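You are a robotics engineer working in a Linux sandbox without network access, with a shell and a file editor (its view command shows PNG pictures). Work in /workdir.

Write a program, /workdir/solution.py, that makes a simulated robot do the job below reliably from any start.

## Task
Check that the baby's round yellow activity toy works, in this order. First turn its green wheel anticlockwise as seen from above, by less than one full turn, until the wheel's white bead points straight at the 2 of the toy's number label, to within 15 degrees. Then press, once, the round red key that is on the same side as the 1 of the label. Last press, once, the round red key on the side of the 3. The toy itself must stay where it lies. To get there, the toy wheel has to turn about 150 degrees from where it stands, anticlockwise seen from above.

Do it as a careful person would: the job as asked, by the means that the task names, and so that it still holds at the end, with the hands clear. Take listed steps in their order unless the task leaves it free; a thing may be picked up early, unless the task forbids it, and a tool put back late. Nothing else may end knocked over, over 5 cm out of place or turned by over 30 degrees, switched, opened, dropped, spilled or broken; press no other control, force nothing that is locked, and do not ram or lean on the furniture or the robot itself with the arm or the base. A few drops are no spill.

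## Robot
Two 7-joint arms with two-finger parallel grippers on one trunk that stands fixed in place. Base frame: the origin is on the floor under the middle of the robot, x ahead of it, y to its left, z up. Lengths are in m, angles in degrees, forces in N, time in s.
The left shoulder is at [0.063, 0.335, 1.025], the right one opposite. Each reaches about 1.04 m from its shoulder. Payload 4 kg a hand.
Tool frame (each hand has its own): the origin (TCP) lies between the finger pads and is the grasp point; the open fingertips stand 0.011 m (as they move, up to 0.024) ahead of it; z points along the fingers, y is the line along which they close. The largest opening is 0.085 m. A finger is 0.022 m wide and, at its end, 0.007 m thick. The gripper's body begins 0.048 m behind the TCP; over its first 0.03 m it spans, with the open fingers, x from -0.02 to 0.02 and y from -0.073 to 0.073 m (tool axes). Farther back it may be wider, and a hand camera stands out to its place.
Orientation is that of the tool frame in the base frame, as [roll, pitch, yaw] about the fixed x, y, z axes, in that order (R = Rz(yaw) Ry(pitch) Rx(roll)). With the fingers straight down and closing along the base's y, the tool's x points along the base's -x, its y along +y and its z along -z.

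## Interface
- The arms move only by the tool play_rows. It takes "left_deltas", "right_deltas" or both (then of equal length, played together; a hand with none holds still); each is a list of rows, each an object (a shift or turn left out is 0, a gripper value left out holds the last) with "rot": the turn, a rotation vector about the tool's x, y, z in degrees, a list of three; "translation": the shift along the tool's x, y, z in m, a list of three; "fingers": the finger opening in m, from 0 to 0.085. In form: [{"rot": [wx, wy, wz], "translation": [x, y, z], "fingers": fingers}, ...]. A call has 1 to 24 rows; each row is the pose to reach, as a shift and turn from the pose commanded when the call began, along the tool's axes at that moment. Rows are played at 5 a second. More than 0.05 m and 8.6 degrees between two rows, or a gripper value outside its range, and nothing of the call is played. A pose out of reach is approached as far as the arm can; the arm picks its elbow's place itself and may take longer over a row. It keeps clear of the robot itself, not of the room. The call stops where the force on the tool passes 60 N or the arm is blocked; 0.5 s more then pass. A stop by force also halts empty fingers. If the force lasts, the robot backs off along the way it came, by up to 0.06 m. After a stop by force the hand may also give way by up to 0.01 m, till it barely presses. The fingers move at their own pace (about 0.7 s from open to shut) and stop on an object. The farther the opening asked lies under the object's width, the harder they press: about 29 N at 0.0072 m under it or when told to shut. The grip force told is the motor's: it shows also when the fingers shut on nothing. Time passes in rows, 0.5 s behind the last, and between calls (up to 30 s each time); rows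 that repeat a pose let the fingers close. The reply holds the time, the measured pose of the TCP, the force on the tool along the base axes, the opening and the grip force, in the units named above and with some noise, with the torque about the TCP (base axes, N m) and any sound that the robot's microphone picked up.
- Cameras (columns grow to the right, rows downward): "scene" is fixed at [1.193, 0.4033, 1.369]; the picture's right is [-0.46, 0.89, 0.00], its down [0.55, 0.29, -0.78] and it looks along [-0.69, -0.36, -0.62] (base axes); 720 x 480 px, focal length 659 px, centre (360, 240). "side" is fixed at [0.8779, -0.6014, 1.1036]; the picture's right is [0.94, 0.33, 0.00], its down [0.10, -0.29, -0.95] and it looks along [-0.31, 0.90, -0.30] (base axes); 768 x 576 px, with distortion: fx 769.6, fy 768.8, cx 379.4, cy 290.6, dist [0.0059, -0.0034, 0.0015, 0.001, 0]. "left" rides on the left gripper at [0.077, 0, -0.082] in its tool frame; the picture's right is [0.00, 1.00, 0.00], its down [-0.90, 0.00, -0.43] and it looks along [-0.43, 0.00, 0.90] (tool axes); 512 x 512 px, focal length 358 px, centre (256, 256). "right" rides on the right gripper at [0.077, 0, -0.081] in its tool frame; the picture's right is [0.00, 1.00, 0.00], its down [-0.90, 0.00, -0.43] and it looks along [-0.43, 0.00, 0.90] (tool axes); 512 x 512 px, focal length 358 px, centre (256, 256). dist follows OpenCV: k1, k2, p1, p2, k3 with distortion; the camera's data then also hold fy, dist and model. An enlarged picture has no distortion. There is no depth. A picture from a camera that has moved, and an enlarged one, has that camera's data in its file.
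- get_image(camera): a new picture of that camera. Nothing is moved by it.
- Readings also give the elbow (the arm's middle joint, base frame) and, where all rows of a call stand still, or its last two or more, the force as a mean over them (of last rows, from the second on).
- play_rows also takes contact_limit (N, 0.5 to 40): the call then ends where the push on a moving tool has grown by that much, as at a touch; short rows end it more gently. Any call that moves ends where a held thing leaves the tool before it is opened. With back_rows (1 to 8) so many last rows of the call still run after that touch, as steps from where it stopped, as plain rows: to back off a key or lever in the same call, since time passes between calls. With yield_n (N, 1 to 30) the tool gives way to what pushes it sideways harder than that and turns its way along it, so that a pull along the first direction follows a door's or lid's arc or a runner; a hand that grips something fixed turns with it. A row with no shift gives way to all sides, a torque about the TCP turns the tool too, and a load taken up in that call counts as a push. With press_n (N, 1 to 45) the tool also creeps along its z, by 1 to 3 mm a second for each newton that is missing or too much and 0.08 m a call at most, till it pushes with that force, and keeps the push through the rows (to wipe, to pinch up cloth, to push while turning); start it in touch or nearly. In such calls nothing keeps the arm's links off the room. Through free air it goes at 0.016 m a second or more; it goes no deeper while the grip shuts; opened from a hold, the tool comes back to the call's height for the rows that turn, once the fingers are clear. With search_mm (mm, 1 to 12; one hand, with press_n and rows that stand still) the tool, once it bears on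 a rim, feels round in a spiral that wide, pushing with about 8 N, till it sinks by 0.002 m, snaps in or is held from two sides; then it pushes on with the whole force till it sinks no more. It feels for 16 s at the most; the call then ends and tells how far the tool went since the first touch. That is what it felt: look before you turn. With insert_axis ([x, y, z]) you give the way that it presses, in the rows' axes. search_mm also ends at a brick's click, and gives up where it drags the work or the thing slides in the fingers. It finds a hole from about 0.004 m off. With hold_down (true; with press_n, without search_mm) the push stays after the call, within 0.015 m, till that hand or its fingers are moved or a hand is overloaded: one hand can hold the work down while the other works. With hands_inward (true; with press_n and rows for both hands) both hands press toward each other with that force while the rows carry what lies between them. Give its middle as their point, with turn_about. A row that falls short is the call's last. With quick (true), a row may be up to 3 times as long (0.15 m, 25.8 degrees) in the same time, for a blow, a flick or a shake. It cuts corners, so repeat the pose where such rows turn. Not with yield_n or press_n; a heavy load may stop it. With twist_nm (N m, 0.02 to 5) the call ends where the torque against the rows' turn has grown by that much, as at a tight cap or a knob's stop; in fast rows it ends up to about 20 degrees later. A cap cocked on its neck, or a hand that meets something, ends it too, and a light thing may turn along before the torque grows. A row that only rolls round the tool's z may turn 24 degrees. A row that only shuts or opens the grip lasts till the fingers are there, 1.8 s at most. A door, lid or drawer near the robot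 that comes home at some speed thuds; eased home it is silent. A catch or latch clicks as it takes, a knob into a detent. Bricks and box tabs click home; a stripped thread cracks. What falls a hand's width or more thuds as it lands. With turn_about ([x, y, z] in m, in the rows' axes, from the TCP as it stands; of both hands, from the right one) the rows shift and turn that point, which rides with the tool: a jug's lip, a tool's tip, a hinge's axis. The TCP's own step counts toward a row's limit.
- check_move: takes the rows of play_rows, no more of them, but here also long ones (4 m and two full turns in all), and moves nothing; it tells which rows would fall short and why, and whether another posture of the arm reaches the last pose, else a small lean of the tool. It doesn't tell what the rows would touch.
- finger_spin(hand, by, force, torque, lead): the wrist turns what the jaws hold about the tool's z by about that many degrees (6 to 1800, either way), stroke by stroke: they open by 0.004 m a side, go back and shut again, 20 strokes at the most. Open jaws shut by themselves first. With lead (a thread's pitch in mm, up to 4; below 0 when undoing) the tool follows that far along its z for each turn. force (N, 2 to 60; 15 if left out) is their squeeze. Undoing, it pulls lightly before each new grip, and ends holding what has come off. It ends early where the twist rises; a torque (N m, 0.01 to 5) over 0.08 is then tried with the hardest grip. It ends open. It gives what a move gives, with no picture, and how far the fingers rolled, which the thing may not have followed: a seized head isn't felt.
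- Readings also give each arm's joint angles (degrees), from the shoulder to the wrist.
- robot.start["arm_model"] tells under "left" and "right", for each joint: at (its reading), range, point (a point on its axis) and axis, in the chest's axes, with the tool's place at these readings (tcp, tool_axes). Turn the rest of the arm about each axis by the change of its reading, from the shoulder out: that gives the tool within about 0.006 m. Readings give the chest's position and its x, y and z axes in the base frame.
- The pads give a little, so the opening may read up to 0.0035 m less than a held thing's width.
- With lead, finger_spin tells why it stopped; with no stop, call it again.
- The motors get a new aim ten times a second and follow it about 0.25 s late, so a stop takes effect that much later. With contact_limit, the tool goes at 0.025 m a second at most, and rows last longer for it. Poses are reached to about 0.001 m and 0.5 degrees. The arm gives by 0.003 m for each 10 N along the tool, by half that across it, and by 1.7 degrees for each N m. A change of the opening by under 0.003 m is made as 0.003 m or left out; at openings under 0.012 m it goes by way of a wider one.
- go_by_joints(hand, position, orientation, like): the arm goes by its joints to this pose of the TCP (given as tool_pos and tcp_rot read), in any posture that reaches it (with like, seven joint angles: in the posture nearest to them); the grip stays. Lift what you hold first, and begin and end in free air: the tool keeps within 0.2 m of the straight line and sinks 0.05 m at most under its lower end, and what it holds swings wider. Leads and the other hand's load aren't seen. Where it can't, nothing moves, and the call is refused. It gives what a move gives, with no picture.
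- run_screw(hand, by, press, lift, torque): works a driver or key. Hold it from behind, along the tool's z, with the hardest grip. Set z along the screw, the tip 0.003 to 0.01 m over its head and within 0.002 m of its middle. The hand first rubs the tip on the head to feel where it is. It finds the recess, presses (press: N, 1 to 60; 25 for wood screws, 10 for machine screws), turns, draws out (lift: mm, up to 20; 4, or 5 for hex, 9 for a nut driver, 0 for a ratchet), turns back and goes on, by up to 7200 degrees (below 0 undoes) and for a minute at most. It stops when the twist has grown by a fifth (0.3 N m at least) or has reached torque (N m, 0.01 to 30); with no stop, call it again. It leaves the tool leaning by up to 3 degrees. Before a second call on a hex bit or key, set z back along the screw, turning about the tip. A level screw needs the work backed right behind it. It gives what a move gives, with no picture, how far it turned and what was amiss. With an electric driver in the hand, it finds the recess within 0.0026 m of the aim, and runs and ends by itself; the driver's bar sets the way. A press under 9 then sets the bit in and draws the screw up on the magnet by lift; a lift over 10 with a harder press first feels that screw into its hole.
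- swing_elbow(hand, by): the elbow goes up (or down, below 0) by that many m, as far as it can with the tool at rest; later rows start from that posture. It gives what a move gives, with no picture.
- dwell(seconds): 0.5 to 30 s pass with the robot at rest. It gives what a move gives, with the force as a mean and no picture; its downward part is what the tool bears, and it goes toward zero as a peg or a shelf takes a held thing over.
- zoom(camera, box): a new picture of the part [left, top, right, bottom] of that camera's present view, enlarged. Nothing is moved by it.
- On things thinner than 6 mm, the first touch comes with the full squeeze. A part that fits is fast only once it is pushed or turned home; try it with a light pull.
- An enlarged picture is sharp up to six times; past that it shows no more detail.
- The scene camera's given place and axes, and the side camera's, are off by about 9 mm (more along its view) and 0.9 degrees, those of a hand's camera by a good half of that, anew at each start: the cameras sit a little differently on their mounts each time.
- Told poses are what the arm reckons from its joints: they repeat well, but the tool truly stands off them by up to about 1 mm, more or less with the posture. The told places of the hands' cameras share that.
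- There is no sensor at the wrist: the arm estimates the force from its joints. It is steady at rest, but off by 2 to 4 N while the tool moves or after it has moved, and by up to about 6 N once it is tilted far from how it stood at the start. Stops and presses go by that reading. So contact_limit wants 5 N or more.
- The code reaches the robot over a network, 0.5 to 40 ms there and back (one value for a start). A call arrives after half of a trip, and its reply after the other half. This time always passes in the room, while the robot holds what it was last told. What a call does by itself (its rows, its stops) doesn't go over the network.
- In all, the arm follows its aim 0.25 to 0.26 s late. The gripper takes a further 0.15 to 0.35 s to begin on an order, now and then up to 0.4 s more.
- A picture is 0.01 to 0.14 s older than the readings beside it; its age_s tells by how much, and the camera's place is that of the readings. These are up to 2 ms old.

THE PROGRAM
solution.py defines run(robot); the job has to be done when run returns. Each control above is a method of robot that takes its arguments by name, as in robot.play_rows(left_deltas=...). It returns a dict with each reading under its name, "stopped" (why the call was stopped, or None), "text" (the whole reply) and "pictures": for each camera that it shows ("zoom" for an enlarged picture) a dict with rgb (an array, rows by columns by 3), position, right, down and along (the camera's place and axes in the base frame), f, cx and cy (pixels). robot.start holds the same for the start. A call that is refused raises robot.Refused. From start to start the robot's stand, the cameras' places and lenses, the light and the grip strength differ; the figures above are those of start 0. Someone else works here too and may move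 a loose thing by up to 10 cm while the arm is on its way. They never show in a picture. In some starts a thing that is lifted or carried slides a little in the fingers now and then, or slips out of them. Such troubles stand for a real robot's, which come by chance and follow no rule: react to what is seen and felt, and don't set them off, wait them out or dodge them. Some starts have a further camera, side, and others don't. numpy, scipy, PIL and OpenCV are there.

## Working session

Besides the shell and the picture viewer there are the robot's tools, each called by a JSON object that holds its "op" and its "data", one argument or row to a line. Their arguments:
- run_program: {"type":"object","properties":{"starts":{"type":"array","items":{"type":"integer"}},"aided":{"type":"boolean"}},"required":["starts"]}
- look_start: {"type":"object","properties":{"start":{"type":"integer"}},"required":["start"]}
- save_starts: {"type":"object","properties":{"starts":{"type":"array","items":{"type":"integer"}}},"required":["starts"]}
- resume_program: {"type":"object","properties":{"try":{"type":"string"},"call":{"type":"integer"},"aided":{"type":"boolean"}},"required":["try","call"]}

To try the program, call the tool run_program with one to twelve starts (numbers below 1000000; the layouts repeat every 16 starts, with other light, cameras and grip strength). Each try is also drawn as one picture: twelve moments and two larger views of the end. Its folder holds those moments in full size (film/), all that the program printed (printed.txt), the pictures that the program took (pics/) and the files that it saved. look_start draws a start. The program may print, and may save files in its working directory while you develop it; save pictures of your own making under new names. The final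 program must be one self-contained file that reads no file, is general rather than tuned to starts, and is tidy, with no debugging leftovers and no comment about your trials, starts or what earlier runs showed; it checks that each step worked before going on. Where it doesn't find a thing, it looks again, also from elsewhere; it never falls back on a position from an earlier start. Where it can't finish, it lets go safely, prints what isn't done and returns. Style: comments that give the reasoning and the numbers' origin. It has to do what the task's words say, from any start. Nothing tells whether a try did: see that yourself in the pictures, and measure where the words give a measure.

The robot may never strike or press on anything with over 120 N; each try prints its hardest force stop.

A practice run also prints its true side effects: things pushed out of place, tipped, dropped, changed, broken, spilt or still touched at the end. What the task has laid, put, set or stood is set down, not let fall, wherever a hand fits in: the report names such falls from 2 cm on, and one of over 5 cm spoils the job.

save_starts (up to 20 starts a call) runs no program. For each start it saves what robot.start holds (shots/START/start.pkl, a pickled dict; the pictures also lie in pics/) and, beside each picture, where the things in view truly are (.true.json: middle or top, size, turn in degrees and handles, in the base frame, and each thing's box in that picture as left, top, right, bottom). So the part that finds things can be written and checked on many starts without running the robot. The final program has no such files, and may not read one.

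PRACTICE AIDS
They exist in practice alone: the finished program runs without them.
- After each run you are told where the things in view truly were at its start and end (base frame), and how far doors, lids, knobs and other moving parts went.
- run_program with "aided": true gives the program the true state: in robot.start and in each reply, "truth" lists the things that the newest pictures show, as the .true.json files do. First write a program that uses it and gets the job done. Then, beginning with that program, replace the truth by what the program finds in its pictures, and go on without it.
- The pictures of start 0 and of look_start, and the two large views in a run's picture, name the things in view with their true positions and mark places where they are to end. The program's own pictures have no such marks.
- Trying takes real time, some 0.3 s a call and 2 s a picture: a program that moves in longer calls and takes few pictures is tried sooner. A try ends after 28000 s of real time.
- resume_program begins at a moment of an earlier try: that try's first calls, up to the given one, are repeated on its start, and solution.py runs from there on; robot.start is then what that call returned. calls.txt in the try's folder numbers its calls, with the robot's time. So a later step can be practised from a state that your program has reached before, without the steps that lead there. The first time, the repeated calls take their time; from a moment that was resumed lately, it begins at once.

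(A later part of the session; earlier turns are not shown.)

```bash
cd /workdir && cat dev/main.py
```

```text
"""Check the baby's activity toy: turn its wheel until the white bead points at the 2, then press the
key on the side of the 1, then the key on the side of the 3.

The toy lies too far out for a hand that points straight down, so the hand leans outward, its camera
on top, and works with the lower corners of its fingertips. They pinch the wheel's rim and swing about
the wheel's upright axis, stroke by stroke; shut together, they press the keys. The toy is light and
slides easily, so the hand camera is first calibrated on it and its height is found by touch.

Lengths are in m, angles in degrees, forces in N. A pose is (position, 3 x 3 axes) in the base frame.
"""
import cv2
import numpy as np
from scipy.optimize import least_squares
from scipy.spatial.transform import Rotation

UP = np.array([0.0, 0.0, 1.0])

# The toy's sizes, measured in close pictures and by touch. Heights count from its yellow top.
TOY_RADIUS = 0.088
WHEEL_RADIUS = 0.028
WHEEL_RIM = 0.005       # height of the outline that a camera above sees
BEAD_ORBIT = 0.017      # from the wheel's axis to a bead's middle
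BEAD_RADIUS = 0.0055
BEAD_HEIGHT = 0.012
KEY_RADIUS = 0.011
KEY_RIM = 0.0015        # height of its outline
KEY_TOP = 0.0055
KEY_BOTTOM = 0.0025     # its top when pressed home

# Finger openings.
WIDE = 0.085
AROUND = 0.065          # 4.5 mm clear of the rim on each side, and still 7 mm inside the keys
ON_RIM = 0.057          # what the opening reads with the wheel held
PINCH = 0.052           # 4 mm under the wheel's width: a firm hold, short of the full squeeze

# Heights of the fingertips' lower corners over the toy's top.
HOVER = 0.028           # over the beads (0.018), with a margin for the camera's error in height
GRIP = 0.002            # clear of the top and the label, well down on the rim
FINGER_GIVE = 0.0004    # by which the told pose sinks in under a touch of 5 N

# Distances of the hand camera from the wheel.
FAR = 0.30              # the fingers stay 0.15 over the toy, several times the fixed cameras' error
NEAR = 0.19             # the whole toy still shows between the open fingers

STROKE = 52.0           # a wider swing takes the wrist too far from the shoulder
AIM_WITHIN = 4.0        # the task allows 15 degrees
ACCEPT_WITHIN = 10.0


class Trouble(Exception):
    """A step did not go as it should, and may be tried again."""


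class GiveUp(Exception):
    """A step failed in a way that another try could only make worse."""


def bearing(v):
    """Direction of a vector seen from above, anticlockwise from the base's x."""
    return float(np.degrees(np.arctan2(v[1], v[0])))


def toward(angle):
    """The level unit vector with that bearing."""
    return np.array([np.cos(np.radians(angle)), np.sin(np.radians(angle)), 0.0])


def wrap(angle):
    return (angle + 180.0) % 360.0 - 180.0


def level_gap(a, b):
    return float(np.linalg.norm(a[:2] - b[:2]))


# ---------------------------------------------------------------------------------------- seeing

class View:
    """A picture and its pinhole camera. `mount_error` is the shift (m) and turn (rad), in the camera's
    own axes, by which it truly stands off its told place."""

    def __init__(self, picture, mount_error=np.zeros(6)):
        self.picture = picture
        self.rgb = picture["rgb"]
        told = np.column_stack([picture["right"], picture["down"], picture["along"]])
        self.position = picture["position"] + told @ mount_error[:3]
        self.axes = told @ Rotation.from_rotvec(mount_error[3:]).as_matrix()
        self.focal = np.array([picture["f"], picture.get("fy", picture["f"])])
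        self.centre = np.array([picture["cx"], picture["cy"]]) - 0.5   # as an array index

    def to_pixels(self, points):
        local = (np.asarray(points) - self.position) @ self.axes
        return local[..., :2] / local[..., 2:] * self.focal + self.centre

    def to_level(self, pixels, z):
        """Where the rays through these pixels meet the level plane at height z."""
        flat = (np.asarray(pixels, float) - self.centre) / self.focal
        rays = np.concatenate([flat, np.ones_like(flat[..., :1])], axis=-1) @ self.axes.T
        return self.position + rays * (z - self.position[2]) / rays[..., 2:]

    def from_above(self, middle, half_width):
        """The level square round `middle` as from straight above, at 0.4 mm a pixel, and each pixel's place."""
        steps = np.arange(-half_width, half_width, 0.0004)
        across, down = np.meshgrid(steps, steps)
        places = middle + np.stack([across, -down, np.zeros_like(down)], axis=-1)
        pixels = self.to_pixels(places).astype(np.float32)
        return cv2.remap(self.rgb, pixels[..., 0], pixels[..., 1], cv2.INTER_LINEAR), places


def colours(rgb):
    """Masks by hue (0 to 180) and saturation, which shade and exposure leave nearly alone."""
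    hue, sat, val = cv2.split(cv2.cvtColor(cv2.GaussianBlur(rgb, (0, 0), 0.7), cv2.COLOR_RGB2HSV))
    lit = val > 30
    return {"green": lit & (sat > 45) & (hue > 42) & (hue < 92),
            "yellow": lit & (sat > 90) & (hue > 13) & (hue < 36),
            "red": lit & (sat > 90) & ((hue < 10) | (hue > 168)),
            "blue": lit & (sat > 90) & (hue > 98) & (hue < 130),
            "pale": (val > 70) & (sat < 105)}


def outlines(mask, least_area):
    """Outer outlines of the mask's blobs, the largest first."""
    found = cv2.findContours(mask.astype(np.uint8), cv2.RETR_EXTERNAL, cv2.CHAIN_APPROX_NONE)[0]
    return sorted((c[:, 0] for c in found if cv2.contourArea(c) >= least_area), key=cv2.contourArea, reverse=True)


def filled(outline, shape):
    return cv2.fillConvexPoly(np.zeros(shape, np.uint8), cv2.convexHull(outline), 1) > 0


def grown(mask, pixels):
    return cv2.dilate(mask.astype(np.uint8), cv2.getStructuringElement(cv2.MORPH_ELLIPSE, (2 * pixels + 1,) * 2)) > 0


def wheel_outline(masks):
    """The wheel is the green blob that lies within yellow; other green things in the room don't."""
    for outline in outlines(masks["green"], 120):
        disc = filled(outline, masks["green"].shape)
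        ring = grown(disc, 3 + int(0.08 * np.sqrt(disc.sum()))) & ~grown(disc, 2)
        if masks["yellow"][ring].mean() > 0.45 and masks["green"][disc].mean() > 0.4:
            return outline
    return None


def spot_wheel(view):
    """The wheel's rough place from one picture, or None: its known width gives the distance."""
    outline = wheel_outline(colours(view.rgb))
    if outline is None:
        return None
    rays = view.to_level(outline, view.position[2] - 1.0) - view.position
    middle = (rays.min(axis=0) + rays.max(axis=0)) / 2
    width = np.ptp(rays @ toward(bearing(middle) + 90))   # across the view, where the rim's height adds nothing
    return view.position + middle * 2 * WHEEL_RADIUS / width


def fit_disc(view, outline, masks, z, radius):
    """Middle of a level disc, from the part of its outline that borders on yellow (the rest may be the
    edge of a finger in front). None unless most of a circle of about that radius is there."""
    free = grown(masks["yellow"], 3)[outline[:, 1], outline[:, 0]]
    points = view.to_level(outline[free], z)[:, :2]
    if len(points) < 30:
        return None
    fit = least_squares(lambda c: np.linalg.norm(points - c[:2], axis=1) - c[2], [*points.mean(axis=0), radius],
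                        loss="cauchy", f_scale=0.0004)
    on_circle = points[np.abs(fit.fun) < 0.0012] - fit.x[:2]
    covered = 15 * len(np.unique(np.degrees(np.arctan2(on_circle[:, 1], on_circle[:, 0])) // 15))
    if covered < 220 or abs(fit.x[2] - radius) > 0.15 * radius:
        return None
    return np.array([*fit.x[:2], z])


def find_keys(view, masks, wheel, top):
    """Both red keys, in anticlockwise order about the wheel, or None."""
    keys = []
    for outline in outlines(masks["red"], 100):
        key = fit_disc(view, outline, masks, top + KEY_RIM, KEY_RADIUS)
        if key is not None and WHEEL_RADIUS < level_gap(key, wheel) < TOY_RADIUS:
            keys.append(key)
    if len(keys) != 2:
        return None
    return keys if np.cross(keys[0] - wheel, keys[1] - wheel)[2] > 0 else keys[::-1]


def find_bead(view, wheel, top):
    """Bearing of the white bead from the wheel's axis, or None. A highlight on the wheel is white too,
    so the bead is sought where the red and the blue one, a third of a turn each way from it, put it."""
    middle = np.array([*wheel[:2], top + BEAD_HEIGHT])
    patch, places = view.from_above(middle, WHEEL_RADIUS)
    masks = colours(patch)
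    offsets = places - middle
    on_wheel = np.linalg.norm(offsets, axis=-1) < BEAD_ORBIT + 1.4 * BEAD_RADIUS
    bead_area = np.pi * (BEAD_RADIUS / level_gap(places[0, 1], places[0, 0])) ** 2

    def bead(mask):
        found = outlines(mask & on_wheel, 0.4 * bead_area)
        return offsets[filled(found[0], mask.shape)].mean(axis=0) if found else None

    red, blue = bead(masks["red"]), bead(masks["blue"])
    if red is None or blue is None:
        return None
    expected = BEAD_ORBIT * toward(bearing(-red - blue))
    white = bead(masks["pale"] & ~masks["green"] & (np.linalg.norm(offsets - expected, axis=-1) < 1.6 * BEAD_RADIUS))
    if white is None or level_gap(white, expected) > 0.7 * BEAD_RADIUS:
        return None
    # Taken from the three beads' own middle, the bearing is free of parallax.
    return bearing(white - (white + red + blue) / 3)


def glyph(ink):
    """A digit's ink, centred, scaled to one height and blurred: the dot product of two is their likeness."""
    rows, columns = np.nonzero(ink)
    scale = 28.0 / (np.ptp(rows) + 1)
    shift = 20 - scale * np.array([columns.min() + columns.max(), rows.min() + rows.max()]) / 2
    image = cv2.warpAffine(ink.astype(np.float32), np.column_stack([scale * np.eye(2), shift]), (40, 40))
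    image = cv2.GaussianBlur(image, (0, 0), 2.0).ravel()
    image -= image.mean()
    return image / np.linalg.norm(image)


def read_label(view, wheel, top):
    """Places of the digits by their number, {1: ..., 2: ..., 3: ...}, or None where they can't all be read."""
    patch, places = view.from_above(np.array([*wheel[:2], top]), TOY_RADIUS)
    reach = np.linalg.norm(places[..., :2] - wheel[:2], axis=-1)
    paper = colours(patch)["pale"] & (reach > WHEEL_RADIUS + 0.002) & (reach < TOY_RADIUS - 0.008)
    paper = cv2.morphologyEx(paper.astype(np.uint8), cv2.MORPH_OPEN, np.ones((3, 3), np.uint8))
    redness = 1 - patch[..., 1] / np.maximum(patch[..., 0], 1.0)
    models = [glyph(cv2.putText(np.zeros((60, 60), np.uint8), digit, (10, 50), cv2.FONT_HERSHEY_SIMPLEX, 2, 1, 4))
              for digit in "123"]
    for outline in outlines(paper, 4000):   # the label covers about 11000 pixels
        sheet = ~grown(~filled(outline, paper.shape), 3)
        ink = sheet & (redness > np.median(redness[sheet]) + 0.1)
        blobs = outlines(ink, 60)
        if len(blobs) != 3:
            continue
        areas = [filled(blob, ink.shape) for blob in blobs]
        _, (width, height), slant = cv2.minAreaRect(outline)
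        slant += 90 * (height > width)
        for turn in (slant, slant + 180):   # the row may run either way
            upright = cv2.getRotationMatrix2D((len(ink) / 2,) * 2, turn, 1.0)
            order = np.argsort([upright[0, :2] @ blob.mean(axis=0) for blob in blobs])
            digits = [cv2.warpAffine((areas[i] & ink).astype(np.uint8), upright, ink.shape) for i in order]
            # The likeness is about 0.9 for the label upright and 0.4 for it upside down.
            if np.mean([glyph(digit) @ model for digit, model in zip(digits, models)]) > 0.7:
                return {number: places[areas[i]].mean(axis=0) for number, i in enumerate(order, 1)}
    return None


class Sighting:
    """What one hand picture shows of the toy, whose top lies at height `top`; a part not made out is None."""

    def __init__(self, view, top):
        self.view = view
        self.wheel = self.keys = self.bead = self.digits = None
        masks = colours(view.rgb)
        outline = wheel_outline(masks)
        if outline is not None:
            self.wheel = fit_disc(view, outline, masks, top + WHEEL_RIM, WHEEL_RADIUS)
        if self.wheel is not None:
            self.keys = find_keys(view, masks, self.wheel, top)
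            self.bead = find_bead(view, self.wheel, top)
            self.digits = read_label(view, self.wheel, top)

    def shows(self, *parts):
        return all(getattr(self, part) is not None for part in ("wheel", *parts))

    def bead_to_two(self):
        """The angle, anticlockwise, from the white bead to the 2, within half a turn."""
        return wrap(bearing(self.digits[2] - self.wheel) - self.bead)


def fit_mount(sightings):
    """The hand camera's mount error and the height of the toy's top that bring the wheel and the keys of
    all sightings onto the same places, and the worst miss that remains."""
    pixels = [s.view.to_pixels([s.wheel, *s.keys]) for s in sightings]
    heights = np.array([[WHEEL_RIM], [KEY_RIM], [KEY_RIM]])
    mount_spread = np.array([0.005] * 3 + [np.radians(0.5)] * 3)   # as stated for the hand cameras
    place_spread = 0.0003                                          # about half a pixel

    def misses(x):
        places = np.array([View(s.view.picture, x[:6]).to_level(p, x[6] + heights) for s, p in zip(sightings, pixels)])
        return (places - places.mean(axis=0))[..., :2].ravel()

    fit = least_squares(lambda x: np.concatenate([misses(x) / place_spread, x[:6] / mount_spread]),
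                        [0.0] * 6 + [sightings[0].wheel[2] - WHEEL_RIM], x_scale=0.01)
    return fit.x[:6], fit.x[6], np.abs(misses(fit.x)).max()


# ---------------------------------------------------------------------------------------- moving

def leaning(heading, tilt):
    """Tool axes with the fingers `tilt` off straight down toward `heading`, closing level, the camera on top."""
    sin, cos = np.sin(np.radians(tilt)), np.cos(np.radians(tilt))
    x, z = cos * toward(heading) + sin * UP, sin * toward(heading) - cos * UP
    return np.column_stack([x, np.cross(z, x), z])


def corner(opening):
    """Midway between the fingertips' lower corners, in the tool frame. The fingers are 0.022 wide and swing
    on links 0.057 long, so their tips stand 0.011 ahead of the TCP when open and 0.024 when shut."""
    def link_reach(width):
        return np.sqrt(0.057 ** 2 - (width / 2 - 0.005) ** 2)
    shut = (link_reach(opening) - link_reach(WIDE)) / (link_reach(0.0) - link_reach(WIDE))
    return np.array([-0.011, 0.0, 0.011 + 0.013 * shut])


def corner_at(place, axes, opening):
    """The pose that puts those corners at `place`."""
    return place - axes @ corner(opening), axes


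class Arm:
    """One arm, moved by poses in the base frame."""

    def __init__(self, robot, hand):
        self.robot, self.hand = robot, hand
        self.note(robot.start)
        self.aim = self.pose
        model = robot.start["arm_model"][hand]
< truncated lines 320-381 >
...otvec(turn * part).as_matrix())
                for part in np.arange(1, count + 1) / count]
        self.play(path + [pose] * rest, fingers, **limits)

    def move(self, pose, fingers=None, within=0.003, **options):
        """Go to `pose` through free air. The arm creeps up on it for about a second; a miss that is
        still over `within` then is made good from the measured pose."""
        for _ in range(3):
            self.glide(pose, fingers, rest=4, **options)
            miss = np.linalg.norm(self.pose[0] - pose[0])
            askew = np.degrees(Rotation.from_matrix(self.pose[1].T @ pose[1]).magnitude())
            if miss < within and askew < 2.0:
                return
            self.aim = self.pose
        if miss > 0.004 or askew > 2.0:   # a joint at its end isn't told as a stop
            raise Trouble(f"the {self.hand} arm fell short by {miss:.3f} m and {askew:.0f} degrees")

    def fly(self, pose):
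        """Go to a pose high in free air by the joints, ending elbow up with the wrist joints mid-range."""
        position, axes = pose
        outward = np.sign(self.shoulder[1])
        like = [-outward * self.heading_to(position), 50.0, 0.0, 65.0, 0.0, 30.0, 0.0]
        self.note(self.robot.go_by_joints(hand=self.hand, position=position.tolist(), like=like,
                                          orientation=Rotation.from_matrix(axes).as_euler("xyz", degrees=True).tolist()))
        self.aim = self.pose
        if self.reply["stopped"]:
            raise Trouble(f"the {self.hand} arm was stopped: {self.reply['stopped']}")

    def set_fingers(self, opening):
        """Three rows, with the half second behind them, cover the gripper's delay and a short way."""
        self.play([self.aim] * 3, opening)

    def rise(self, by):
        self.glide((self.pose[0] + by * UP, self.aim[1]), step=0.015)

    def picture(self):
        return self.robot.get_image(camera=self.hand)["pictures"][self.hand]


# ---------------------------------------------------------------------------------------- the job

class Job:
    def __init__(self, robot):
        self.robot = robot
        self.arm = None
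        self.mount_error = np.zeros(6)
        self.wheel = None       # where the wheel was last seen
        self.top = None         # height of the toy's top
        self.to_turn = None     # how far the wheel has yet to go, anticlockwise
        self.pressed = set()    # digits whose key has gone down: never a second time
        # The hands start clear of everything on the counter; no search goes lower.
        self.safe_height = min(robot.start[f"{hand}_tool_pos"][2] for hand in ("left", "right"))

    # Finding the toy.

    def guesses(self):
        """Where to look with the hand: where the fixed cameras see the wheel now, then all over the counter in reach."""
        for camera in ("scene", "side"):
            if camera in self.robot.start["pictures"]:
                place = spot_wheel(View(self.robot.get_image(camera=camera)["pictures"][camera]))
                if place is not None:
                    yield place
        for x, y in ((0.82, 0.0), (0.78, 0.2), (0.78, -0.2), (0.92, 0.0)):
            yield np.array([x, y, self.safe_height - 0.18])

    def choose_arm(self, place):
        """Work with the arm on the toy's side, and take the other hand out of the wrist's swing."""
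        self.arm, idle = sorted((Arm(self.robot, hand) for hand in ("left", "right")),
                                key=lambda arm: level_gap(arm.shoulder, place))
        position, axes = idle.pose
        idle.glide((np.array([position[0] - 0.03, idle.shoulder[1], position[2]]), axes))

    def overview(self, place):
        position, axes = self.arm.viewing(place, FAR)
        return np.array([*position[:2], max(position[2], self.safe_height)]), axes

    def find_toy(self):
        """Bring the hand camera high over the toy; gives a sighting of its wheel and keys."""
        for place in self.guesses():
            if self.arm is None:
                self.choose_arm(place)
            try:
                self.arm.fly(self.overview(place))
                for _ in range(3):   # seen partly or far off the middle, it is looked at again from over it
                    view = View(self.arm.picture(), self.mount_error)
                    seen = spot_wheel(view)
                    if seen is None:
                        break
                    sighting = Sighting(view, seen[2] - WHEEL_RIM)
                    if sighting.shows("keys") and level_gap(seen, place) < 0.06:
                        self.wheel = sighting.wheel
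                        return sighting
                    place = seen
                    self.arm.move(self.overview(place), WIDE)
            except (Trouble, self.robot.Refused) as why:
                print(f"Looking elsewhere: {why}")
        raise Trouble("the toy was not found")

    def sight(self):
        return Sighting(View(self.arm.picture(), self.mount_error), self.top)

    def look(self, *parts, sides=(0.0, 20.0, -20.0)):
        """A sighting of the wheel and those parts; glare or a finger in the way is met by another viewpoint."""
        for distance in (NEAR, (NEAR + FAR) / 2):
            for side in sides:
                self.arm.move(self.arm.viewing(self.wheel, distance, side), WIDE)
                sighting = self.sight()
                if sighting.shows():
                    self.wheel = sighting.wheel
                if sighting.shows(*parts):
                    return sighting
        raise Trouble(f"the toy's wheel, {' and '.join(parts)} could not all be made out")

    def calibrate(self):
        """The camera sits some 5 mm off its told place, and a grip that far off would shove the toy. Seen
        from two sides the toy seems to circle by that error, which gives it; the high view gives the scale."""
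        sightings = [self.find_toy()]
        self.top = self.wheel[2] - WHEEL_RIM
        sightings += [self.look("keys", sides=(side, 0.7 * side)) for side in (-35.0, 35.0)]
        mount_error, top, miss = fit_mount(sightings)
        if miss > 0.0015 or np.abs(mount_error[:3]).max() > 0.025:   # else five times the stated error
            raise Trouble("the views of the toy disagree")
        self.mount_error, self.top = mount_error, top
        self.wheel = Sighting(View(sightings[-1].view.picture, mount_error), top).wheel
        if self.wheel is None:
            raise Trouble("the wheel's size doesn't fit the views")

    def over_toy(self, place, height):
        return np.array([*place[:2], self.top + height])

    def confirm_unmoved(self, wheel):
        """Last look before the fingers go down: the wheel must still be where the move was planned for."""
        sighting = self.sight()
        if not sighting.shows() or level_gap(sighting.wheel, wheel) > 0.004:
            raise Trouble("the toy is not where it was seen")
        return sighting

    def feel_top(self):
        """The views leave the height open by about 0.01. So lower the fingers on both sides of the wheel until
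        they stop following; the arm gives about 1 mm a newton out here, which makes that a touch of some 5 N."""
        arm, step = self.arm, 0.003
        axes = leaning(arm.heading_to(self.wheel), arm.tilt_for(self.wheel))
        arm.move(corner_at(self.over_toy(self.wheel, HOVER), axes, AROUND), AROUND)
        sighting = self.confirm_unmoved(self.wheel)
        arm.move(corner_at(self.over_toy(sighting.wheel, 0.018), axes, AROUND), within=0.001, step=0.01, contact_limit=10)
        free_force = arm.reading("contact_force")[2]
        while arm.corner_height() > self.top - 0.02:
            before = arm.corner_height()
            arm.glide((arm.aim[0] - step * UP, axes))
            if before - arm.corner_height() < step / 3 and arm.reading("contact_force")[2] - free_force > 1.5:
                break
        else:
            raise Trouble("the toy's top was not felt")
        error = arm.corner_height() + FINGER_GIVE - self.top
        arm.rise(HOVER)
        self.top += error
        self.wheel = sighting.wheel + error * UP
        self.mount_error[:3] += error * UP @ sighting.view.axes

    def prepare(self):
        self.calibrate()
        self.feel_top()

    # Turning the wheel.

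    def measure_turn(self):
        """Update what is left to turn: at first the whole anticlockwise way, later the reading nearest to the reckoning."""
        angle = self.look("bead", "digits").bead_to_two()
        self.to_turn = angle % 360.0 if self.to_turn is None else self.to_turn + wrap(angle - self.to_turn)

    def stroke(self, axis, angle):
        """Pinch the rim, swing by `angle` about the upright through `axis`, let go and lift."""
        arm = self.arm
        first, tilt = arm.heading_to(axis) - angle / 2, arm.tilt_for(axis)

        def at(height, turned=0.0):
            return corner_at(self.over_toy(axis, height), leaning(first + turned, tilt), ON_RIM)

        arm.move(at(HOVER), AROUND)
        self.confirm_unmoved(axis)
        arm.move(at(GRIP), within=0.001, step=0.008, contact_limit=10)
        arm.set_fingers(PINCH)
        if abs(arm.reading("opening") - ON_RIM) > 0.004 or arm.reading("grasp_force") < 8:
            raise Trouble("the fingers did not take the wheel's rim")
        # Aiming 1.5 mm lower keeps the toy on the counter, whose friction holds it while the wheel turns.
        turns = np.linspace(0.0, angle, int(abs(angle) / 4) + 2)
        arm.play([at(GRIP - 0.0015, turned) for turned in [*turns, angle]], PINCH)
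        self.to_turn -= angle
        arm.play([at(GRIP, angle)] * 3, AROUND)
        arm.move(at(HOVER, angle), step=0.01)

    def turn_wheel(self):
        self.measure_turn()
        axis = self.wheel
        for _ in range(int(self.to_turn / STROKE) + 4):
            # A little past the 2 is left so: the wheel is to go anticlockwise.
            if -ACCEPT_WITHIN < self.to_turn < AIM_WITHIN:
                return
            # Each grip centres the wheel on the hand's axis. Keeping that axis keeps what little error it has
            # from adding up, stroke by stroke, to a shift of the toy.
            if level_gap(self.wheel, axis) > 0.003:
                axis = self.wheel
            self.stroke(axis, self.to_turn / np.ceil(abs(self.to_turn) / STROKE))
            self.measure_turn()
        if abs(self.to_turn) > ACCEPT_WITHIN:
            raise Trouble(f"the wheel did not follow; it is {self.to_turn:.0f} degrees short")

    # Pressing the keys.

    def push_key(self, key, axes):
        """Push straight down until the key has clicked and is home, and no harder, as force drags the toy.
        Tells whether the key went down."""
        arm, clicked = self.arm, False
        # An aim 5 mm under the key's end makes about 6 N and takes a light key home in one smooth move;
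        # a stiffer one gets 2 N more each time.
        for aim in np.arange(KEY_BOTTOM - 0.005, -0.05, -0.002):
            arm.glide(corner_at(self.over_toy(key, aim), axes, 0.0), step=0.002)
            if clicked:
                break
            clicked = "click" in arm.reply["text"]
            force = arm.reading("contact_force")[2]
            short = arm.corner_height() + FINGER_GIVE - self.top - KEY_BOTTOM
            if clicked and short < 0.0:
                break
            if not clicked and (force > 45 or (force > 12 and short < 0.0005) or short < -0.004):
                return abs(short) < 0.0015   # unheard, the height at which it stopped has to tell
        return clicked

    def press_key(self, digit):
        arm = self.arm
        if digit in self.pressed:
            return
        sighting = self.look("keys", "digits")
        side = sighting.digits[digit] - sighting.digits[2]
        key = max(sighting.keys, key=lambda k: k @ side)
        axes = leaning(arm.heading_to(key), arm.tilt_for(self.wheel))
        above, near = (corner_at(self.over_toy(key, height), axes, 0.0) for height in (HOVER + 0.005, KEY_TOP + 0.004))
        arm.move(above, 0.0)
        self.confirm_unmoved(sighting.wheel)
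        arm.move(near, within=0.0015, step=0.01)
        try:
            if self.push_key(key, axes):
                self.pressed.add(digit)
        except Trouble as why:
            raise GiveUp(f"{why}; the key may have gone down, and must not be pressed twice")
        arm.glide(near, step=0.002, rest=0)   # unloaded slowly, the tip doesn't pull the toy along
        arm.move(above, step=0.01)
        if digit not in self.pressed:
            if level_gap(self.look().wheel, sighting.wheel) > 2 * KEY_RADIUS:
                raise Trouble("the toy had been moved, so the push missed the key")
            raise GiveUp("the key neither clicked nor went down as it should")

    # The whole.

    def let_go(self):
        """Free the wheel if it is held, and rise straight up, clear of the toy."""
        arm = self.arm
        if arm is not None and arm.pose[0][2] < self.safe_height - 0.02:
            if 0.01 < arm.reading("opening") < AROUND - 0.003:
                arm.set_fingers(AROUND)
            arm.rise(0.04)
            position, axes = arm.pose
            # Higher up the wrist needs to come nearer the shoulder.
            arm.glide((position + 0.08 * UP - 0.05 * toward(arm.heading_to(position)), axes), WIDE)

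    def attempt(self, step, *arguments):
        """Do a step; after trouble, let go, find the toy afresh and try again. Gives the last trouble, or None."""
        trouble = None
        for _ in range(3):
            try:
                if trouble is not None:
                    print(f"Trying again: {trouble}")
                    self.let_go()
                    if step != self.prepare:
                        self.prepare()
                step(*arguments)
                return None
            except GiveUp as why:
                return why
            except (Trouble, self.robot.Refused) as why:
                trouble = why
        return trouble

    def check_wheel(self):
        self.measure_turn()
        if abs(self.to_turn) > 15.0:
            raise Trouble(f"the white bead ends {self.to_turn:.0f} degrees off the 2")


def run(robot):
    job = Job(robot)
    steps = [("find the toy", job.prepare),
             ("turn the wheel", job.turn_wheel),
             ("press the key by the 1", job.press_key, 1),
             ("press the key by the 3", job.press_key, 3),
             ("check the wheel", job.check_wheel)]
    for number, (_, *step) in enumerate(steps):
        trouble = job.attempt(*step)
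        if trouble is not None:
            print(f"Stopped: {trouble}. Not done: {', '.join(name for name, *_ in steps[number:])}.")
            break
    else:
        print(f"Done: the white bead is {abs(job.to_turn):.1f} degrees off the 2, and each key clicked.")
    try:
        job.let_go()
    except (Trouble, robot.Refused) as why:
        print(f"The hand did not get fully clear: {why}")
```

```bash
cd /workdir && cat dev/dbg.py; cat dev/summ.py; ls runs | tail -20; python3 dev/summ.py 007
```

```text
# ---- development wrapper
_run = run
def run(robot):
    import pickle
    log = open("log.txt", "w"); pics = []
    class Spy:
        start = robot.start; Refused = robot.Refused
        def __getattr__(s, name):
            def call(**kw):
                r = getattr(robot, name)(**kw)
                if name == "get_image":
                    pics.append(r["pictures"][kw["camera"]])
                    print("  pic", len(pics)-1, kw["camera"], [(t["name"][:5], t["centre"], t.get("now", t.get("yaw"))) for t in r.get("truth", [])], file=log)
                else:
                    h = kw.get("hand") or [k[:-7] for k in kw if k.endswith("_deltas")][0]
                    rows = kw.get(h + "_deltas", [{}])
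                    print(name[:4], h[0], len(rows), r["time_s"], r[h+"_tool_pos"], "F", r[h+"_contact_force"], "op", r[h+"_opening"], r[h+"_grasp_force"], "q", [round(x) for x in r[h+"_joint angles"]], r["stopped"] or "", r.get("heard", ""), file=log)
                log.flush()
                return r
            return call
    for name in ("calibrate", "feel_top", "measure_turn", "stroke", "push_key"):
        def wrapit(f, name=name):
            def g(self, *a):
                print(">", name, file=log)
                out = f(self, *a)
                print("<", name, "wheel", np.round(self.wheel, 4), "top %.4f" % self.top, "to_turn", self.to_turn, "corner %.4f" % self.arm.corner_height(), np.round(self.mount_error*1000, 1) if name in ("calibrate", "feel_top") else "", file=log)
                return out
            return g
        setattr(Job, name, wrapit(getattr(Job, name)))
    try:
        _run(Spy())
    finally:
        log.close(); pickle.dump(pics, open("pics.pkl", "wb"))
import sys,re,glob,pickle
import numpy as np
sys.path.insert(0,'dev')
from main import *
for d in sorted(glob.glob(f'runs/{sys.argv[1]}_*')):
    L=open(d+'/log.txt').read().split('\n')
    clicks=sum('click' in l for l in L)
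    hand=[l.split()[1] for l in L if l.startswith('go_b')]
    q=np.array([eval(re.search(r' q (\[.*?\])',l).group(1)) for l in L if ' q [' in l][1:])
    F=max(eval(re.search(r' F (\[.*?\])',l).group(1))[2] for l in L if ' F [' in l)
    turns=[float(re.search(r'to_turn (\S+)',l).group(1)) for l in L if l.startswith('< measure')]
    wh=np.array([[float(x) for x in re.search(r'wheel \[(.*?)\]',l).group(1).split()] for l in L if l.startswith('< measure')])
    tops=[float(re.search(r'top (\S+)',l).group(1)) for l in L if l.startswith(('< calib','< feel'))]
    keyz=[(float(re.search(r'corner (\S+)',l).group(1))-tops[-1])*1000 for l in L if l.startswith('< push')]
    print(d[9:],hand,'clicks',clicks,'Fz',F,'q4min',q[:,3].min(),'q6min',q[:,5].min(),'q7',abs(q[:,6]).max(),'tops',tops,'turn',np.round(turns,1),'keyz',np.round(keyz,1),'w0',np.round(wh[0,:2]*1000,1),'d',np.round((wh[1:,:2]-wh[0,:2])*1000,1).tolist())
005_start11
005_start12
005_start2
005_start3
005_start4
005_start5
005_start6
005_start7
005_start8
005_start9
006_start13
006_start14
007_start15
007_start16
007_start17
007_start18
007_start19
007_start20
007_start21
007_start22Traceback (most recent call last):
  File "/workdir/dev/summ.py", line 13, in <module>
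    tops=[float(re.search(r'top (\S+)',l).group(1)) for l in L if l.startswith(('< calib','< feel'))]
          ~~~~~^^^^^^^^^^^^^^^^^^^^^^^^^^^^^^^^^^^^
ValueError: could not convert string to float: 'wheel'
```

```bash
cd /workdir && sed -i "s/r'top (\\\\S+)'/r'\\\\] top (\\\\S+)'/" dev/summ.py && grep -n "tops=" dev/summ.py && python3 dev/summ.py 007; sed -n 312,390p dev/main.py
```

```text
13:    tops=[float(re.search(r'\] top (\S+)',l).group(1)) for l in L if l.startswith(('< calib','< feel'))]
start15 ['l'] clicks 2 Fz 5.3 q4min 29 q6min 19 q7 50 tops [0.7517, 0.7535] turn [153.5 101.7  50.9   0.7   0.7] keyz [1.9 1.7] w0 [8.678e+02 2.000e-01] d [[0.4, 0.3], [-0.2, 0.2], [-0.6, 0.0], [-2.2, 0.7]]
start16 ['l'] clicks 2 Fz 3.5 q4min 28 q6min 25 q7 50 tops [0.7493, 0.7534] turn [153.3 101.8  47.9  -1.7  -1.7] keyz [1.3 1.6] w0 [868.7  49.8] d [[-0.3, 0.0], [-0.8, -0.4], [-0.3, -0.5], [-2.6, 0.4]]
start17 ['r'] clicks 2 Fz 5.4 q4min 34 q6min 28 q7 45 tops [0.7567, 0.7539] turn [153.3 103.   50.2  -1.7  -1.7] keyz [1.6 1.7] w0 [ 8.199e+02 -8.000e-01] d [[0.0, -2.5], [0.4, -1.4], [-0.6, -1.1], [-1.5, -1.9]]
start18 ['r'] clicks 2 Fz 6.8 q4min 30 q6min 18 q7 48 tops [0.756, 0.7528] turn [153.5 103.5  51.5  -1.   -1. ] keyz [1.9 1.7] w0 [866.5  -1.8] d [[-0.5, -1.7], [-0.5, -0.9], [-0.6, -1.5], [0.3, -0.9]]
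start19 ['l'] clicks 2 Fz 7.0 q4min 29 q6min 25 q7 48 tops [0.7562, 0.7533] turn [153.2 102.3  51.4  -0.8  -0.8] keyz [1.9 1.7] w0 [868.6  49. ] d [[-0.7, -0.6], [-1.1, -0.2], [-0.9, -0.6], [-2.9, -0.6]]
start20 ['r'] clicks 2 Fz 6.6 q4min 36 q6min 27 q7 46 tops [0.7474, 0.7534] turn [153.2 101.6  52.2  24.4  -0.3  -0.4] keyz [1.7 1.7] w0 [ 8.169e+02 -8.000e-01] d [[-1.1, 1.1], [-0.5, -0.5], [-0.2, 0.1], [-0.8, -0.1], [-0.3, 0.2]]
start21 ['r'] clicks 2 Fz 4.7 q4min 29 q6min 18 q7 51 tops [0.7501, 0.7535] turn [153.3 102.5  52.5  25.8   1.6   1.7] keyz [1.7 1.7] w0 [ 8.655e+02 -3.000e-01] d [[-0.4, 1.6], [-0.6, 0.3], [-0.4, 1.3], [-1.7, 0.9], [-0.6, 1.2]]
start22 ['l'] clicks 2 Fz 7.4 q4min 29 q6min 24 q7 49 tops [0.7455, 0.7536] turn [153.3 102.6  49.   -0.7  -0.8] keyz [1.9 1.7] w0 [870.2  48.4] d [[1.1, -0.4], [1.7, 0.2], [1.8, 0.7], [0.3, 1.4]]
    """One arm, moved by poses in the base frame."""

    def __init__(self, robot, hand):
        self.robot, self.hand = robot, hand
        self.note(robot.start)
        self.aim = self.pose
        model = robot.start["arm_model"][hand]
        joints = np.array(model["point"])
        shoulder, elbow, wrist = joints[[1, 3, 5]]
        self.shoulder = robot.start["chest position"] + shoulder @ np.array(robot.start["chest axes"])
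        # 0.02 short of the stretched arm leaves the elbow bent by some 25 degrees.
        self.wrist_reach = np.linalg.norm(elbow - shoulder) + np.linalg.norm(wrist - elbow) - 0.02
        self.hand_length = np.linalg.norm(model["tcp"] - wrist)
        # The camera's mount differs between robots: take it from a picture's data.
        picture, (position, axes) = robot.start["pictures"][hand], self.pose
        self.camera_at, self.camera_along = (picture["position"] - position) @ axes, picture["along"] @ axes

    def note(self, reply):
        self.reply = reply
        self.pose = (np.array(self.reading("tool_pos")),
                     Rotation.from_euler("xyz", self.reading("tcp_rot"), degrees=True).as_matrix())

    def reading(self, name):
        return self.reply[f"{self.hand}_{name}"]

    def corner_height(self):
        position, axes = self.pose
        return (position + axes @ corner(self.reading("opening")))[2]

    def heading_to(self, place):
        return bearing(place - self.shoulder)

    def reaches(self, pose):
        position, axes = pose
        return np.linalg.norm(position - self.hand_length * axes[:, 2] - self.shoulder) < self.wrist_reach

    def tilt_for(self, place):
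        """The least tilt at which a whole stroke about `place` is in reach. From 28 degrees on the camera looks
        outward; past 60 the gripper's body would come down on the toy."""
        for tilt in range(28, 61):
            if self.reaches(corner_at(place, leaning(self.heading_to(place) + STROKE / 2, tilt), ON_RIM)):
                return tilt
        raise Trouble("the toy is out of reach")

    def viewing(self, place, distance, side=0.0):
        """The pose from which the camera sees `place` in the middle, `side` degrees round from the shoulder's line."""
        axes = leaning(self.heading_to(place) + side, self.tilt_for(place))
        return place - axes @ (self.camera_at + distance * self.camera_along), axes

    def play(self, poses, fingers, **limits):
        """Play these poses as rows. Rows count from the pose last commanded, so that is kept as `aim`: where
        the hand bears on something, the arm gives and stands off it."""
        for first in range(0, len(poses), 24):
            batch, (position, axes) = poses[first:first + 24], self.aim
            rows = [{"translation": ((p - position) @ axes).tolist(),
                     "rot": Rotation.from_matrix(axes.T @ a).as_rotvec(degrees=True).tolist(),
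                     **({} if fingers is None else {"fingers": fingers})} for p, a in batch]
            self.note(self.robot.play_rows(**{f"{self.hand}_deltas": rows}, **limits))
            if self.reply["stopped"]:
                self.aim = self.pose
                raise Trouble(f"the {self.hand} arm was stopped: {self.reply['stopped']}")
            self.aim = batch[-1]

    def glide(self, pose, fingers=None, step=0.03, rest=1, **limits):
        """Take the aim straight to `pose`, by rows of `step` and 7 degrees at most, and rest there for some rows."""
        position, axes = self.aim
        shift, turn = pose[0] - position, Rotation.from_matrix(axes.T @ pose[1]).as_rotvec()
        count = int(max(np.linalg.norm(shift) / step, np.degrees(np.linalg.norm(turn)) / 7)) + 1
        path = [(position + shift * part, axes @ Rotation.from_rotvec(turn * part).as_matrix())
                for part in np.arange(1, count + 1) / count]
        self.play(path + [pose] * rest, fingers, **limits)

    def move(self, pose, fingers=None, within=0.003, **options):
        """Go to `pose` through free air. The arm creeps up on it for about a second; a miss that is
        still over `within` then is made good from the measured pose."""
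        for _ in range(3):
            self.glide(pose, fingers, rest=4, **options)
            miss = np.linalg.norm(self.pose[0] - pose[0])
            askew = np.degrees(Rotation.from_matrix(self.pose[1].T @ pose[1]).magnitude())
```

```bash
cd /workdir && ls runs/007_start15 runs/007_start15/film; cat runs/007_start15/log.txt | cut -c1-200; cat runs/007_start15/printed.txt
```

```text
runs/007_start15:
calls.txt
film
film.png
log.txt
pics
pics.pkl
printed.txt
solution.py

runs/007_start15/film:
00_0s.png
01_10s.png
02_16s.png
03_27s.png
04_40s.png
05_45s.png
06_58s.png
07_65s.png
08_75s.png
09_86s.png
10_92s.png
11_102s.png
> calibrate
  pic 0 scene []
play r 5 1.6 [0.4559, -0.3345, 0.996] F [0.9, -0.4, 1.8] op 0.0853 0.1 q [-39, 23, -54, 98, 20, 70, 161]  
go_b l 1 9.8 [0.8072, 0.0297, 0.9964] F [1.6, 0.5, 0.6] op 0.0853 0.0 q [21, 48, 0, 54, 0, 41, 1]  
  pic 1 left []
play l 10 12.3 [0.8358, 0.0383, 0.827] F [1.0, -1.8, 0.3] op 0.0853 0.0 q [5, 72, -26, 37, -2, 49, 50]  
  pic 2 left []
play l 15 15.9 [0.8158, -0.0097, 0.8271] F [0.5, -2.1, 1.1] op 0.0853 0.1 q [41, 71, 31, 39, -5, 49, -47]  
  pic 3 left []
< calibrate wheel [8.677e-01 4.000e-04 7.567e-01] top 0.7517 to_turn None corner 0.8119 [-3.6 -2.9  0.6  4.1 -2.3 -0. ]
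> feel_top
play l 9 18.4 [0.8658, 0.0009, 0.8] F [3.7, -1.2, 0.4] op 0.0651 0.0 q [23, 70, 4, 42, -5, 32, 3]  
  pic 4 left []
play l 6 20.1 [0.866, 0.0007, 0.7901] F [2.5, -2.9, 1.9] op 0.0651 0.1 q [23, 71, 4, 42, -5, 31, 3]  
play l 2 21.0 [0.866, 0.0007, 0.7869] F [2.8, -3.1, 2.2] op 0.0651 0.0 q [23, 71, 4, 42, -5, 31, 3]  
play l 2 21.9 [0.866, 0.0006, 0.784] F [2.5, -2.5, 2.2] op 0.0651 0.0 q [23, 72, 4, 42, -5, 31, 3]  
play l 2 22.9 [0.8658, 0.0008, 0.781] F [3.0, -2.1, 2.0] op 0.0651 0.1 q [23, 72, 4, 42, -5, 30, 3]  
play l 2 23.8 [0.8655, 0.0006, 0.7778] F [2.7, -1.7, 1.5] op 0.0651 0.2 q [23, 72, 4, 42, -5, 30, 3]  
play l 2 24.6 [0.8655, 0.001, 0.7745] F [2.9, -1.9, 2.0] op 0.0651 0.1 q [23, 72, 4, 42, -5, 30, 3]  
play l 2 25.6 [0.866, 0.0008, 0.7737] F [1.7, -1.4, 4.5] op 0.0655 0.7 q [23, 72, 4, 42, -5, 30, 3]  
play l 3 26.7 [0.865, 0.0009, 0.802] F [0.6, -2.1, -1.4] op 0.0651 0.1 q [23, 70, 4, 42, -5, 32, 2]  
< feel_top wheel [0.8676 0.     0.7585] top 0.7535 to_turn None corner 0.7813 [-3.6 -3.2 -1.2  4.1 -2.3 -0. ]
> measure_turn
play l 6 28.4 [0.8212, 0.0188, 0.8331] F [2.9, -0.7, 0.2] op 0.0853 0.1 q [23, 60, 3, 59, -5, 25, 3]  
  pic 5 left []
< measure_turn wheel [8.678e-01 2.000e-04 7.585e-01] top 0.7535 to_turn 153.46099756046868 corner 0.8178 
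> stroke
play l 8 30.5 [0.8649, 0.0026, 0.8035] F [3.6, 0.0, 0.5] op 0.0651 0.2 q [12, 76, -19, 30, -3, 45, 38]  
  pic 6 left []
play l 8 32.9 [0.8651, 0.0024, 0.7775] F [1.0, 0.5, 1.4] op 0.0651 0.1 q [12, 78, -19, 30, -3, 43, 39]  
play l 5 34.4 [0.8661, 0.0021, 0.7779] F [1.5, 1.1, 1.2] op 0.0651 0.0 q [12, 78, -19, 29, -3, 44, 40]  
play l 3 36.6 [0.8661, 0.0022, 0.7781] F [1.7, 0.8, 1.3] op 0.0571 18.5 q [12, 78, -19, 29, -3, 44, 40]  
play l 15 40.1 [0.8658, 0.0006, 0.7776] F [2.3, -0.9, 2.1] op 0.0571 19.5 q [33, 77, 23, 31, -3, 43, -36]  
play l 3 41.2 [0.8657, 0.0006, 0.7774] F [1.6, -2.0, 0.8] op 0.0655 0.0 q [34, 77, 23, 32, -2, 42, -36]  
play l 7 43.1 [0.8655, 0.0004, 0.8037] F [2.7, -0.8, -0.2] op 0.0655 0.0 q [34, 75, 23, 31, -2, 44, -36]  
< stroke wheel [8.678e-01 2.000e-04 7.585e-01] top 0.7535 to_turn 102.30733170697911 corner 0.7831 
> measure_turn
play l 8 45.2 [0.8231, 0.0188, 0.8334] F [1.3, -1.7, 1.9] op 0.0853 0.1 q [22, 60, 0, 58, -1, 25, 2]  
  pic 7 left []
< measure_turn wheel [8.682e-01 5.000e-04 7.585e-01] top 0.7535 to_turn 101.69447579484086 corner 0.8181 
> stroke
play l 8 47.4 [0.8663, 0.0021, 0.8038] F [0.1, -1.1, -0.6] op 0.0651 0.0 q [11, 77, -22, 29, 0, 46, 37]  
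  pic 8 left []
play l 8 49.8 [0.8665, 0.0023, 0.7781] F [0.8, -0.9, 1.9] op 0.0651 0.0 q [11, 79, -22, 29, 0, 43, 38]  
play l 3 51.3 [0.8666, 0.0026, 0.7781] F [0.3, -0.8, 2.4] op 0.0571 21.0 q [11, 79, -22, 29, 0, 44, 38]  
play l 15 54.8 [0.8661, 0.0004, 0.7777] F [0.8, -0.2, 3.7] op 0.0571 21.2 q [33, 77, 21, 31, 0, 43, -37]  
play l 3 55.9 [0.8657, -0.0001, 0.7777] F [2.7, -0.9, 0.0] op 0.0651 0.2 q [33, 77, 21, 30, 0, 43, -37]  
play l 7 57.8 [0.866, -0.0002, 0.804] F [0.0, -0.8, 0.7] op 0.0651 0.0 q [33, 75, 20, 30, 0, 45, -36]  
< stroke wheel [8.682e-01 5.000e-04 7.585e-01] top 0.7535 to_turn 50.84723789742043 corner 0.7833 
> measure_turn
play l 8 60.0 [0.8232, 0.0195, 0.8331] F [1.9, -3.5, 1.2] op 0.0853 0.1 q [21, 60, -2, 58, 2, 25, 0]  
  pic 9 left []
< measure_turn wheel [8.676e-01 4.000e-04 7.585e-01] top 0.7535 to_turn 50.89244777332303 corner 0.8178 
> stroke
play l 8 62.1 [0.8664, 0.002, 0.804] F [2.2, -0.3, 1.5] op 0.0651 0.1 q [11, 77, -24, 29, 3, 45, 36]  
  pic 10 left []
play l 8 64.5 [0.8667, 0.0021, 0.7778] F [0.1, -0.1, -0.8] op 0.0651 0.2 q [11, 79, -24, 29, 3, 43, 37]  
play l 3 66.5 [0.8667, 0.0019, 0.7779] F [0.4, -0.3, -0.6] op 0.0567 18.8 q [11, 79, -24, 29, 3, 43, 37]  
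play l 15 70.0 [0.8655, -0.0, 0.7775] F [1.6, 0.5, 3.2] op 0.0567 18.8 q [33, 77, 19, 31, 3, 42, -38]  
play l 3 71.1 [0.8653, -0.0, 0.7771] F [1.7, -1.3, 1.0] op 0.0651 0.1 q [33, 77, 19, 31, 3, 42, -38]  
play l 7 73.0 [0.8653, -0.0003, 0.804] F [-0.2, -0.6, 2.0] op 0.0651 0.1 q [33, 75, 18, 31, 3, 45, -37]  
< stroke wheel [8.676e-01 4.000e-04 7.585e-01] top 0.7535 to_turn 0.0 corner 0.7833 
> measure_turn
play l 8 75.1 [0.8228, 0.0189, 0.8332] F [1.9, -2.1, 1.5] op 0.0853 0.1 q [21, 60, -3, 58, 4, 25, -2]  
  pic 11 left []
< measure_turn wheel [8.672e-01 2.000e-04 7.585e-01] top 0.7535 to_turn 0.7115936254271844 corner 0.8179 
play l 5 76.7 [0.8229, 0.0189, 0.8333] F [2.0, -2.0, 1.4] op 0.0853 0.0 q [21, 60, -3, 58, 4, 25, -2]  
  pic 12 left []
play l 6 78.5 [0.8262, 0.0465, 0.8121] F [1.3, -1.8, 2.2] op 0.0 25.8 q [19, 61, -3, 61, 4, 22, -2]  
  pic 13 left []
play l 7 80.5 [0.8261, 0.0467, 0.7889] F [1.5, -1.2, -0.1] op 0.0 25.7 q [19, 63, -2, 61, 4, 20, -2]  
> push_key
play l 7 82.4 [0.8273, 0.0463, 0.7813] F [0.1, -0.7, 5.1] op 0.0 22.3 q [19, 64, -2, 61, 4, 19, -2]  click
< push_key wheel [8.671e-01 3.000e-04 7.585e-01] top 0.7535 to_turn 0.7115936254271844 corner 0.7554 
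play l 6 84.1 [0.8261, 0.0461, 0.7889] F [1.7, 0.5, 0.6] op 0.0 26.0 q [19, 63, -2, 61, 4, 20, -2]  
play l 7 86.0 [0.8259, 0.0464, 0.8118] F [1.3, 1.5, -0.8] op 0.0 26.0 q [19, 61, -3, 61, 4, 22, -2]  
play l 6 87.7 [0.822, 0.0191, 0.8338] F [2.1, -1.0, 0.7] op 0.0853 0.1 q [21, 60, -3, 59, 4, 25, -2]  
  pic 14 left []
play l 7 90.1 [0.8267, -0.0426, 0.8125] F [2.0, -1.8, 2.8] op 0.0 19.8 q [25, 66, -3, 49, 5, 29, -2]  
  pic 15 left []
play l 7 92.1 [0.8266, -0.0424, 0.7895] F [0.7, -2.8, 0.4] op 0.0 19.6 q [25, 68, -3, 49, 5, 27, -2]  
> push_key
play l 7 94.0 [0.8271, -0.0428, 0.781] F [0.2, -1.9, 5.3] op 0.0 22.3 q [25, 69, -3, 49, 5, 26, -2]  click
< push_key wheel [8.662e-01 8.000e-04 7.585e-01] top 0.7535 to_turn 0.7115936254271844 corner 0.7552 
play l 6 95.7 [0.826, -0.0421, 0.789] F [1.3, 0.1, 0.7] op 0.0 19.7 q [25, 68, -3, 49, 5, 27, -2]  
play l 7 97.6 [0.8261, -0.0426, 0.8125] F [2.0, -1.4, -0.4] op 0.0 19.5 q [25, 66, -3, 49, 5, 29, -2]  
> measure_turn
play l 7 99.5 [0.8211, 0.0198, 0.8336] F [3.0, 0.4, 1.0] op 0.0853 0.0 q [20, 60, -3, 59, 4, 25, -2]  
  pic 16 left []
< measure_turn wheel [0.8656 0.0009 0.7585] top 0.7535 to_turn 0.7476816102032728 corner 0.8183 
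play l 4 100.9 [0.8213, 0.0199, 0.8737] F [3.3, -1.5, 1.5] op 0.0853 0.0 q [20, 57, -4, 57, 4, 30, -2]  
play l 5 102.4 [0.775, 0.0394, 0.9537] F [1.8, -2.0, 0.5] op 0.0853 0.0 q [20, 45, -4, 67, 4, 32, -2]  
Done: the white bead is 0.7 degrees off the 2, and each key clicked.
```

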